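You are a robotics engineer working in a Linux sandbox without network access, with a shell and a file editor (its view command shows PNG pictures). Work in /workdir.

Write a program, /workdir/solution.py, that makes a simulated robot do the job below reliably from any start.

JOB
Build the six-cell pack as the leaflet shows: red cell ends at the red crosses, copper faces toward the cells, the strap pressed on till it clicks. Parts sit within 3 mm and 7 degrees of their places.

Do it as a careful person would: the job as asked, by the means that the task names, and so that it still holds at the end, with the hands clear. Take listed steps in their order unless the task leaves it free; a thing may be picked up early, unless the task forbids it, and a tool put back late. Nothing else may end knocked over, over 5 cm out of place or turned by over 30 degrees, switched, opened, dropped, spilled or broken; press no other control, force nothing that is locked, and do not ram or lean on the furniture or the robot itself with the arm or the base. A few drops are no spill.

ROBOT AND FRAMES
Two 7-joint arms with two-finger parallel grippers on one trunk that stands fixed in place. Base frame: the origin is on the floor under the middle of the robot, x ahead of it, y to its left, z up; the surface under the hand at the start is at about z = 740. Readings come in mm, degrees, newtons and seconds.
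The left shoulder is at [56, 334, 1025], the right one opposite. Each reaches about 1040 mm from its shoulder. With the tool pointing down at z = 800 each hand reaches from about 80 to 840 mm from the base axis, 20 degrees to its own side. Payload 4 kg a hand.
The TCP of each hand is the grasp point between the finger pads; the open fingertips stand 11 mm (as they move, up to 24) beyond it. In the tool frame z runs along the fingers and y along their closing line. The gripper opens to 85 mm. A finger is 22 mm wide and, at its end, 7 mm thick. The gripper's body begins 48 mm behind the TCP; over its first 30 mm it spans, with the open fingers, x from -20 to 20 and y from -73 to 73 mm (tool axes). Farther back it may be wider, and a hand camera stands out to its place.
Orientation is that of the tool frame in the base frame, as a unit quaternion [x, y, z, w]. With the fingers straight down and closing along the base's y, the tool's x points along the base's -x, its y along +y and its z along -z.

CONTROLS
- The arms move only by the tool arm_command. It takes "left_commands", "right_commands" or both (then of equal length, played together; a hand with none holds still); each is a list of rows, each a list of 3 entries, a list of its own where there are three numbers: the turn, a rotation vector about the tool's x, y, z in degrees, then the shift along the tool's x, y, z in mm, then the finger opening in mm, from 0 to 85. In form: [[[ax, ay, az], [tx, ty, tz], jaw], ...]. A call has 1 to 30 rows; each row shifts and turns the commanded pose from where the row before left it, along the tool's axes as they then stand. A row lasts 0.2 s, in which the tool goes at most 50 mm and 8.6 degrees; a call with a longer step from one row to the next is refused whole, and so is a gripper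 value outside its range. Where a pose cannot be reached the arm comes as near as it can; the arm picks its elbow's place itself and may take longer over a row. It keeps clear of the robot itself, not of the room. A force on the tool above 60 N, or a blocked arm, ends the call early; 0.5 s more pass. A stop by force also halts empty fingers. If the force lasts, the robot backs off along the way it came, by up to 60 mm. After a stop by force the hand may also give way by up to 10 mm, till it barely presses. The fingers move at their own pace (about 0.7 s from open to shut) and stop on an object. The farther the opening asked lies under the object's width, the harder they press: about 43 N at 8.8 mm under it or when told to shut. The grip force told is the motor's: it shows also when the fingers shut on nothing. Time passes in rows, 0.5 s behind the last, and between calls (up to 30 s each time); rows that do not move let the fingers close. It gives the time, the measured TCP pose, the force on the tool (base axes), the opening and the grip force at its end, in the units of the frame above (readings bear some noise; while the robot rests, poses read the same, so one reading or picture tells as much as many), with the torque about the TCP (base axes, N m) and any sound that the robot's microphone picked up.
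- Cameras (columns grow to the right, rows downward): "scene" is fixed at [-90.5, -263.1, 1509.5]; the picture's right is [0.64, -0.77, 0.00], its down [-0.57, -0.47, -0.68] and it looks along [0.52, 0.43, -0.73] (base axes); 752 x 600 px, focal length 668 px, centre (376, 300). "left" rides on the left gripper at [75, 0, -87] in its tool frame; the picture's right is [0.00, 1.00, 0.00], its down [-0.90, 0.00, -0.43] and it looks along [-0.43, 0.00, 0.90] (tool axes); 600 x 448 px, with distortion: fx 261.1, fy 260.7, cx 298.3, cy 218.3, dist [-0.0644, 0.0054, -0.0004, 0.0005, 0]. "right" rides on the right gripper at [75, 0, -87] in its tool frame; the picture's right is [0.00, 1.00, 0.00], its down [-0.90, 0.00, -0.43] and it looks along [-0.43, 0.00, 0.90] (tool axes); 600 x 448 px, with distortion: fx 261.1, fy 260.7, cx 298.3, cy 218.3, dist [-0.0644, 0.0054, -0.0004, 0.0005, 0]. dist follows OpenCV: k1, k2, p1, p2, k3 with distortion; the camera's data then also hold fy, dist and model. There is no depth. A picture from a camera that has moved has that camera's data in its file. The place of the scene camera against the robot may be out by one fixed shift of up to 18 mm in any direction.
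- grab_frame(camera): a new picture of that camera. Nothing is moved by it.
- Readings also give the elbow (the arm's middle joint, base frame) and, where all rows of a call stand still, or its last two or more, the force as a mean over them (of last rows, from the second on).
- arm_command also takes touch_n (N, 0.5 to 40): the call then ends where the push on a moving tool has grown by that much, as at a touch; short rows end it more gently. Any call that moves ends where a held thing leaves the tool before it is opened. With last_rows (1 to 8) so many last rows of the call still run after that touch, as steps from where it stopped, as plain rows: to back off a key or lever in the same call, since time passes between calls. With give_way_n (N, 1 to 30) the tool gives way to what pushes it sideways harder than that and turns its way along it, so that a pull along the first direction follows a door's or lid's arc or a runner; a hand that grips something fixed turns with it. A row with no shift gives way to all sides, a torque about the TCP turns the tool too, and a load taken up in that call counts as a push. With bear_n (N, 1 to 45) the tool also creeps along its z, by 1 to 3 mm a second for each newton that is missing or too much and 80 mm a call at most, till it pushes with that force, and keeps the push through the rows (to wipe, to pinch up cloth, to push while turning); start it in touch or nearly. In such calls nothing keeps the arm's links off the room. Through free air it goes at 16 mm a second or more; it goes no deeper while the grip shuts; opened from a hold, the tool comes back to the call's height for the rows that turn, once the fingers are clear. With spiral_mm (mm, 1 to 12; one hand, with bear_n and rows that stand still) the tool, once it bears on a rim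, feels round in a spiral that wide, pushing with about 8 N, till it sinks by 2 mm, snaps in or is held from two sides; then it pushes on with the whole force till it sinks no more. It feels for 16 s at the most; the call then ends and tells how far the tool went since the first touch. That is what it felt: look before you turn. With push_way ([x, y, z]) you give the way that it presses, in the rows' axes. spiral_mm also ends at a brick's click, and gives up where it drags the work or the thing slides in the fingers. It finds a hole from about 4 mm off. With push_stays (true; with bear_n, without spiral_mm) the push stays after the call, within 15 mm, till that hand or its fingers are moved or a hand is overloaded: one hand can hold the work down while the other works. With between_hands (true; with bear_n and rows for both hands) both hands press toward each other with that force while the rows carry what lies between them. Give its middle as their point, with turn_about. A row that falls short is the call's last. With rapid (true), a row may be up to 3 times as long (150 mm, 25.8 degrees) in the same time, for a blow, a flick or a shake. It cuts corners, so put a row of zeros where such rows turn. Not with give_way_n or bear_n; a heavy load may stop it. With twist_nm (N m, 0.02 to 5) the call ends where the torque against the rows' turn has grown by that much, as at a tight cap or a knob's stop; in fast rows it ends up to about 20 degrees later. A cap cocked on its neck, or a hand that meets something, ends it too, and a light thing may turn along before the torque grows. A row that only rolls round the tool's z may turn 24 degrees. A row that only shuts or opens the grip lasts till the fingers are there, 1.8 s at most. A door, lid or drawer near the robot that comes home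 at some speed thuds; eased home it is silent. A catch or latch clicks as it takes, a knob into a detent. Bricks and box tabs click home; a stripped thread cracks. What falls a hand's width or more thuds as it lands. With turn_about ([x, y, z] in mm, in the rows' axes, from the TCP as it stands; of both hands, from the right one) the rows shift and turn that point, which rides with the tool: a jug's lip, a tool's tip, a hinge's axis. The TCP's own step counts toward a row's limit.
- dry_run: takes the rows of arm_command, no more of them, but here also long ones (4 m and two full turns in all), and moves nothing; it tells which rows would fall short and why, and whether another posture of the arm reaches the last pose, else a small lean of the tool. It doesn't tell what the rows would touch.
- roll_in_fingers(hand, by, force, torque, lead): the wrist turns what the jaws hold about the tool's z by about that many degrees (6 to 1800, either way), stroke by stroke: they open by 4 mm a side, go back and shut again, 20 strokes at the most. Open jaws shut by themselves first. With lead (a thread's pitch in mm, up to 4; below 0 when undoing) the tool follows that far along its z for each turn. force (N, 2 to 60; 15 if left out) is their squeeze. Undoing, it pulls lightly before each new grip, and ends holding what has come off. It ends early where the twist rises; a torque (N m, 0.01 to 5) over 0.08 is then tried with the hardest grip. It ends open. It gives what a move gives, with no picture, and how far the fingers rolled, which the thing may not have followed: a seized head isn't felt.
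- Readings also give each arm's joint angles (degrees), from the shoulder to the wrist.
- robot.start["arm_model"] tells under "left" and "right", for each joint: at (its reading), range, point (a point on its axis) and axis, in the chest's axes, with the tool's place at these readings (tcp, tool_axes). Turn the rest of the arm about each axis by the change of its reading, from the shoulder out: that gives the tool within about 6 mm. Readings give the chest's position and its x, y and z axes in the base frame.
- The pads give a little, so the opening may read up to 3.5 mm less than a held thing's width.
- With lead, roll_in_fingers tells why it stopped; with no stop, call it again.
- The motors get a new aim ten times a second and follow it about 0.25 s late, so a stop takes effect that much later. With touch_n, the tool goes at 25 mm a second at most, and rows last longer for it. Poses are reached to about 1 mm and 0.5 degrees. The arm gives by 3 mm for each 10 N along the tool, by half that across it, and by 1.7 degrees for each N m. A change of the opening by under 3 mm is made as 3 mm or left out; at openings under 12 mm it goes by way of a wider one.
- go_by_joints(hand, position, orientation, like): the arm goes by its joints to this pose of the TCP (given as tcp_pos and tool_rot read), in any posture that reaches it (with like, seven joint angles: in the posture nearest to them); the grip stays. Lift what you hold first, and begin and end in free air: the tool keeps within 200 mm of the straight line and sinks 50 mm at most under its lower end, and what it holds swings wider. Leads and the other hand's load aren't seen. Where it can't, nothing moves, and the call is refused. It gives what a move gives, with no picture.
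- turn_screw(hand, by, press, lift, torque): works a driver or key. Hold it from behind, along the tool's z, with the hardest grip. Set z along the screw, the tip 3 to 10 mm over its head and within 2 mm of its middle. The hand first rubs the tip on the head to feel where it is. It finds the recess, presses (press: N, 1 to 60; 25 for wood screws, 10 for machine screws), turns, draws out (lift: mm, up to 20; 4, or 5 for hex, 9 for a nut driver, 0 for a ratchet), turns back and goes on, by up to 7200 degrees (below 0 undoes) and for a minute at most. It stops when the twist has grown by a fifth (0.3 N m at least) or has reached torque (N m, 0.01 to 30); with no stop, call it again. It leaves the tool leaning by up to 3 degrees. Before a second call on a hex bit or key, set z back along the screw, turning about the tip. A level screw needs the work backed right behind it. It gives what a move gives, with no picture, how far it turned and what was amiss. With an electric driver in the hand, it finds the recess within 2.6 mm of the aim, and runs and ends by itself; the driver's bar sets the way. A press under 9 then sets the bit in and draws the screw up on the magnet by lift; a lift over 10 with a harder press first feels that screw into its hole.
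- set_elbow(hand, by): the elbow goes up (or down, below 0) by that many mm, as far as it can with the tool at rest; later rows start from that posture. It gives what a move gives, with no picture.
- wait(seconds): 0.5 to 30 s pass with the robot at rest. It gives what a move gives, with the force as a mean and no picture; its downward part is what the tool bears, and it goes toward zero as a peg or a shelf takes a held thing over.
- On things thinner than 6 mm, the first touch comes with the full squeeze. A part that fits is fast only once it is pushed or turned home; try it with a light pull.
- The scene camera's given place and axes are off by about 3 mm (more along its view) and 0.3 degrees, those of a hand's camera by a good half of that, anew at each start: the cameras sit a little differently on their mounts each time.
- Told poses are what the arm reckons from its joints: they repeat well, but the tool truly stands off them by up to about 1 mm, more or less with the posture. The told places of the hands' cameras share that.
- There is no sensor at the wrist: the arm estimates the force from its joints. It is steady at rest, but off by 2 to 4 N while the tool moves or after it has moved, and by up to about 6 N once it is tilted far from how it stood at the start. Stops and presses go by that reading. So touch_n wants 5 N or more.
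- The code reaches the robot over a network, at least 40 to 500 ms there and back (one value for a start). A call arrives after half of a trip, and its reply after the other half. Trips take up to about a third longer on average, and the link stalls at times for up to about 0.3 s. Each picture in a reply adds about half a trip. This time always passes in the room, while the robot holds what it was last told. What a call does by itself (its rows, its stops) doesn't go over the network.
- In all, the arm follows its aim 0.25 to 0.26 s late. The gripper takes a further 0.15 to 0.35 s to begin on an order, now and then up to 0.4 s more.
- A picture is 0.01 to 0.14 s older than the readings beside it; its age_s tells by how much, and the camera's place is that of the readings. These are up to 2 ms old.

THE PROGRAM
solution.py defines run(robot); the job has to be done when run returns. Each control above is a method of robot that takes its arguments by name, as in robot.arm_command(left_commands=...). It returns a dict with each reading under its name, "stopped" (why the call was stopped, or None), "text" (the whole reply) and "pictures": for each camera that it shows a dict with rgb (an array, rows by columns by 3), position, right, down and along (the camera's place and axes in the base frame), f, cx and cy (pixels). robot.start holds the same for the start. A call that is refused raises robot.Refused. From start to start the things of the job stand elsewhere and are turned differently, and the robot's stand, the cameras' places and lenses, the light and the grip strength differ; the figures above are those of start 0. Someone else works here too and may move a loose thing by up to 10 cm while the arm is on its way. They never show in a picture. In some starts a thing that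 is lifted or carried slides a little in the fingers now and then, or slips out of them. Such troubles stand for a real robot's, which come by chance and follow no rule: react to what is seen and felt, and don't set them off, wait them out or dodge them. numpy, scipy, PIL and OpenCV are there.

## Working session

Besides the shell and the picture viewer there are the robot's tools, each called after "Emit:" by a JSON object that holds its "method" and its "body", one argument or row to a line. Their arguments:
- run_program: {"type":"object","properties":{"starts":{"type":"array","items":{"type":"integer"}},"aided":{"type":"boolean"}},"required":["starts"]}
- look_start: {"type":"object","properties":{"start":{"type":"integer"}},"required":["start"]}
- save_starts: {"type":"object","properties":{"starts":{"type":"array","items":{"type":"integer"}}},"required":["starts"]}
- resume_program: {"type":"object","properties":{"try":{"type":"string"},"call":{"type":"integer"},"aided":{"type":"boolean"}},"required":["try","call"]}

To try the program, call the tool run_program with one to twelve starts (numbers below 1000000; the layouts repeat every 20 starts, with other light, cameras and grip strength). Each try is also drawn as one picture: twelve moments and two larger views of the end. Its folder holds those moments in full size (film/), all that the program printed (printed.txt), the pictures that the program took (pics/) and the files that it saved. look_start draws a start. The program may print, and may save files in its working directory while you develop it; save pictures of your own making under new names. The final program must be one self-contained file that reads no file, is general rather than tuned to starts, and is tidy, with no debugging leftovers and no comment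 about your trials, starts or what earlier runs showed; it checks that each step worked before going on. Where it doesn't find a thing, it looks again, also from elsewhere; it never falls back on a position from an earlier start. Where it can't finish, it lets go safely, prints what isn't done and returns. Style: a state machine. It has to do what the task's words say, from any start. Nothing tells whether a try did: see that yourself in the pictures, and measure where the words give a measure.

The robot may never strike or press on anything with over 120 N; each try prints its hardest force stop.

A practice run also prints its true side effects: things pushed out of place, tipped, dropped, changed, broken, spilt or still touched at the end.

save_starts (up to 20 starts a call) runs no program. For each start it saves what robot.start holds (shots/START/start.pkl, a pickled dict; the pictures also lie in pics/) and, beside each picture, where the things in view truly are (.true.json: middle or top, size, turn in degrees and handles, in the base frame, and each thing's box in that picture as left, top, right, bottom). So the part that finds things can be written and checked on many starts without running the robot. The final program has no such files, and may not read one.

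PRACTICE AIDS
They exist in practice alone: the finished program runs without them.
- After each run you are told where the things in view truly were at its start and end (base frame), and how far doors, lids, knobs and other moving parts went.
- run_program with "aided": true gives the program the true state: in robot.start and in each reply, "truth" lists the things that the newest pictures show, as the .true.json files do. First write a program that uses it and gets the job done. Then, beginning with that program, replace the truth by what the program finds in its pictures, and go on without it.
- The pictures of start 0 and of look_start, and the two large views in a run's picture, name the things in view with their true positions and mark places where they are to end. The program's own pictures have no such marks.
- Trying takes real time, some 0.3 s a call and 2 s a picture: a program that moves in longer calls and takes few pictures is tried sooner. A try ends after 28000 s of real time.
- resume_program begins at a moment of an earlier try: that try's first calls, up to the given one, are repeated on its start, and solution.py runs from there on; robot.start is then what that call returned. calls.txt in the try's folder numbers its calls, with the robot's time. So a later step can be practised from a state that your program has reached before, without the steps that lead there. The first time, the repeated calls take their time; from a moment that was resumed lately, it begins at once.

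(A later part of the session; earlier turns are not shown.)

View /workdir/m.png

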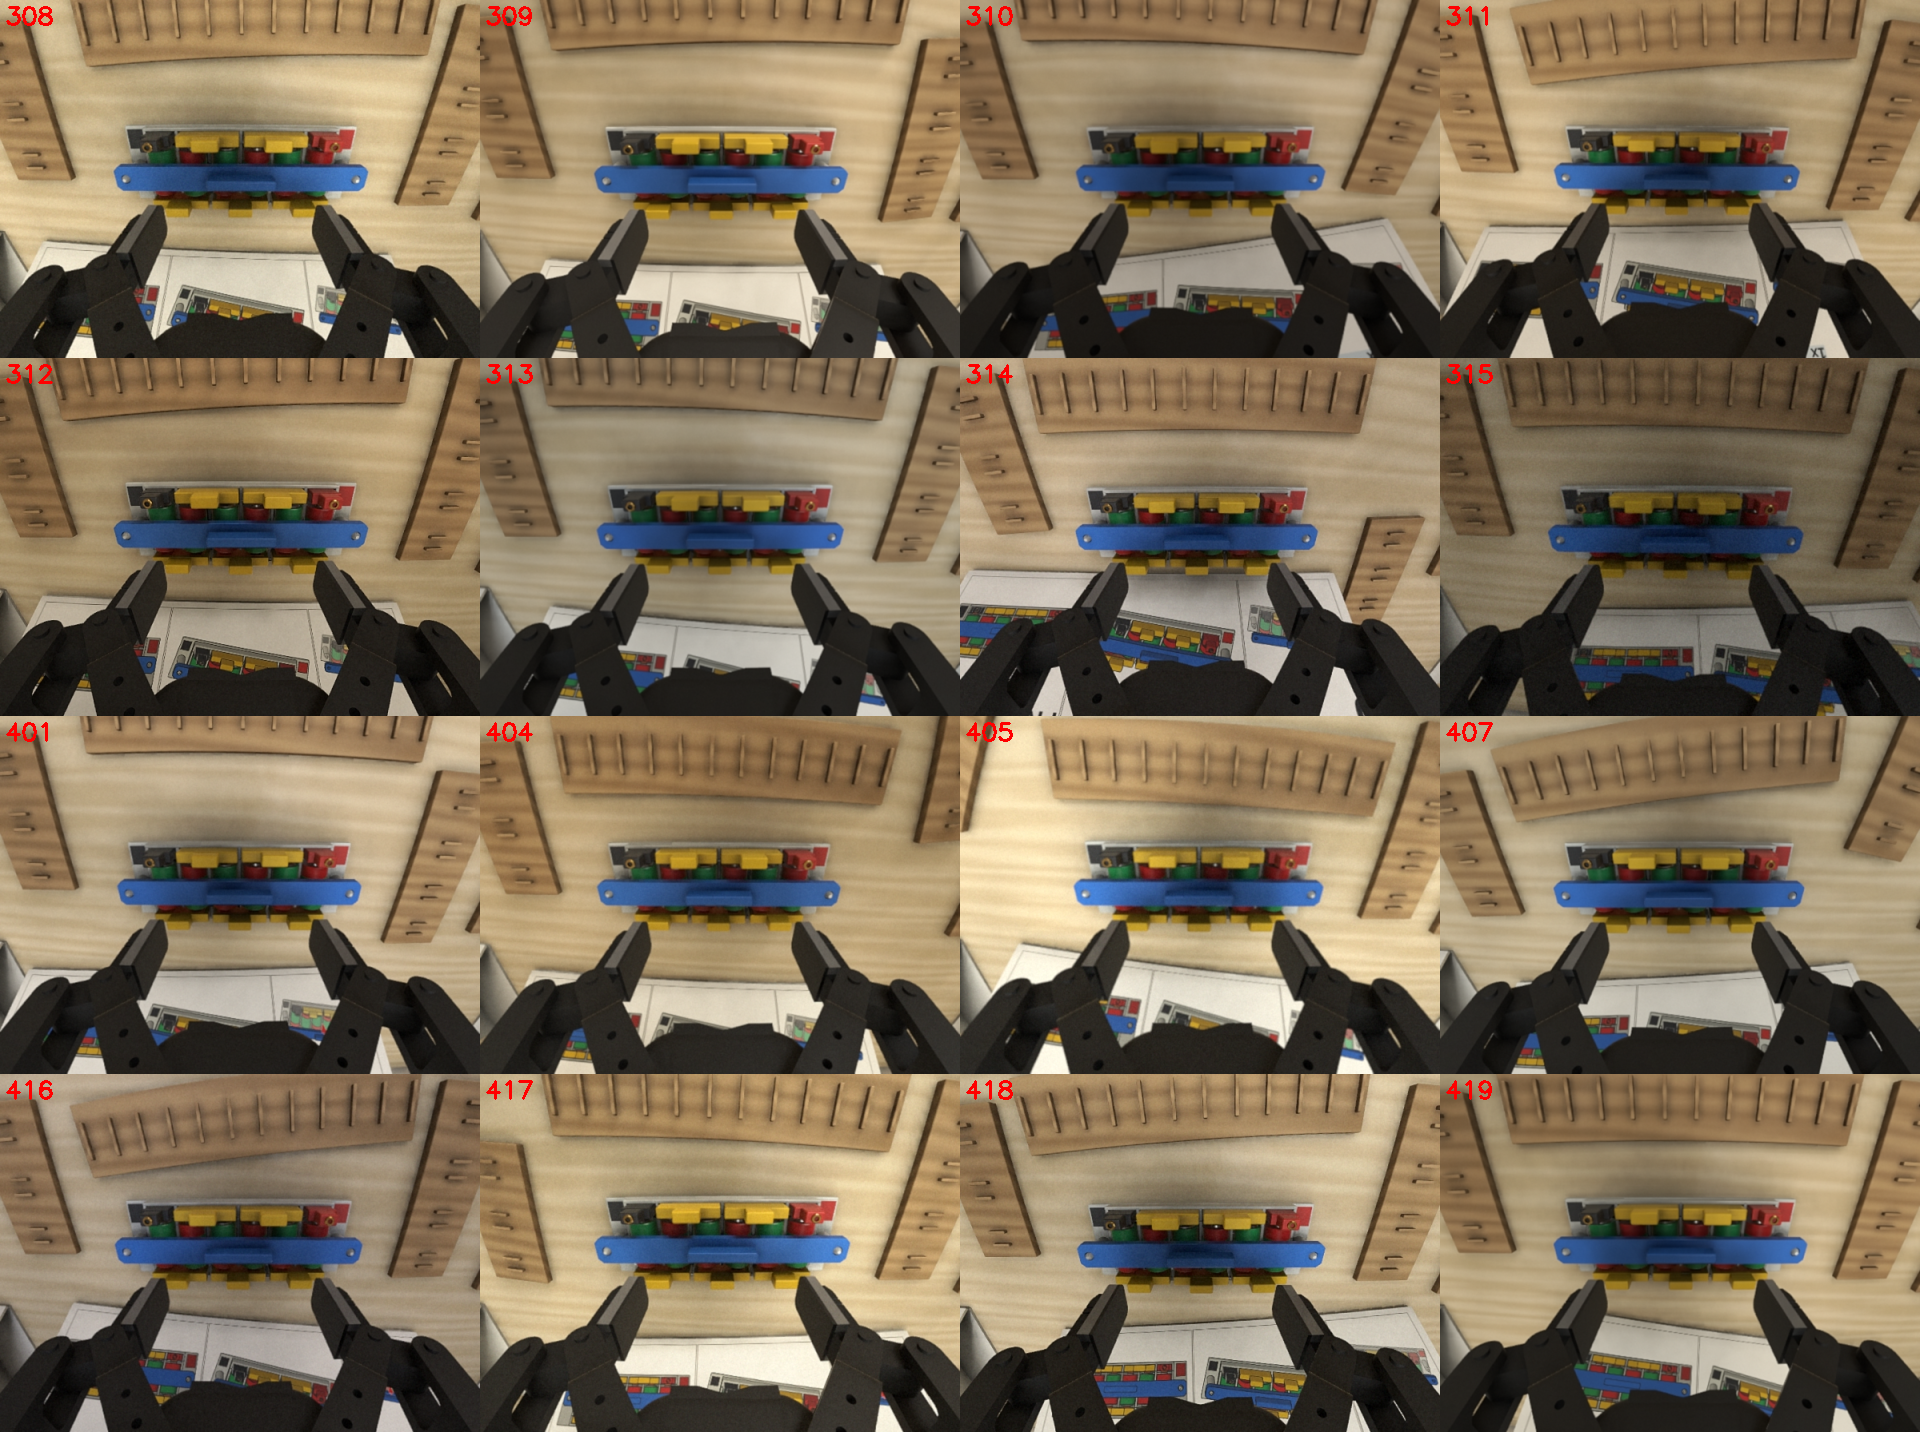

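View /workdir/runs/044_start417/film.png

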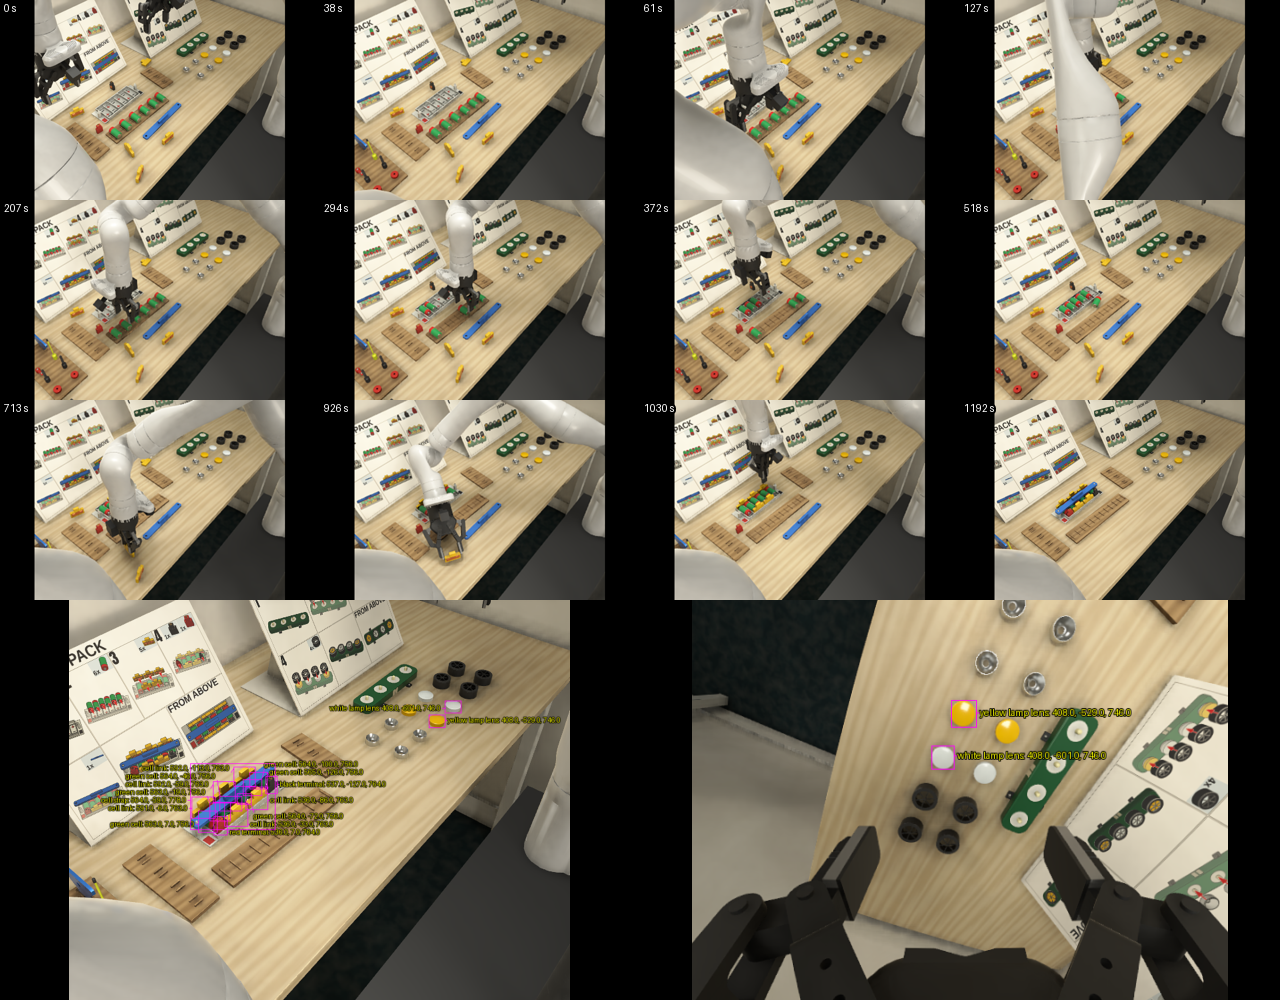

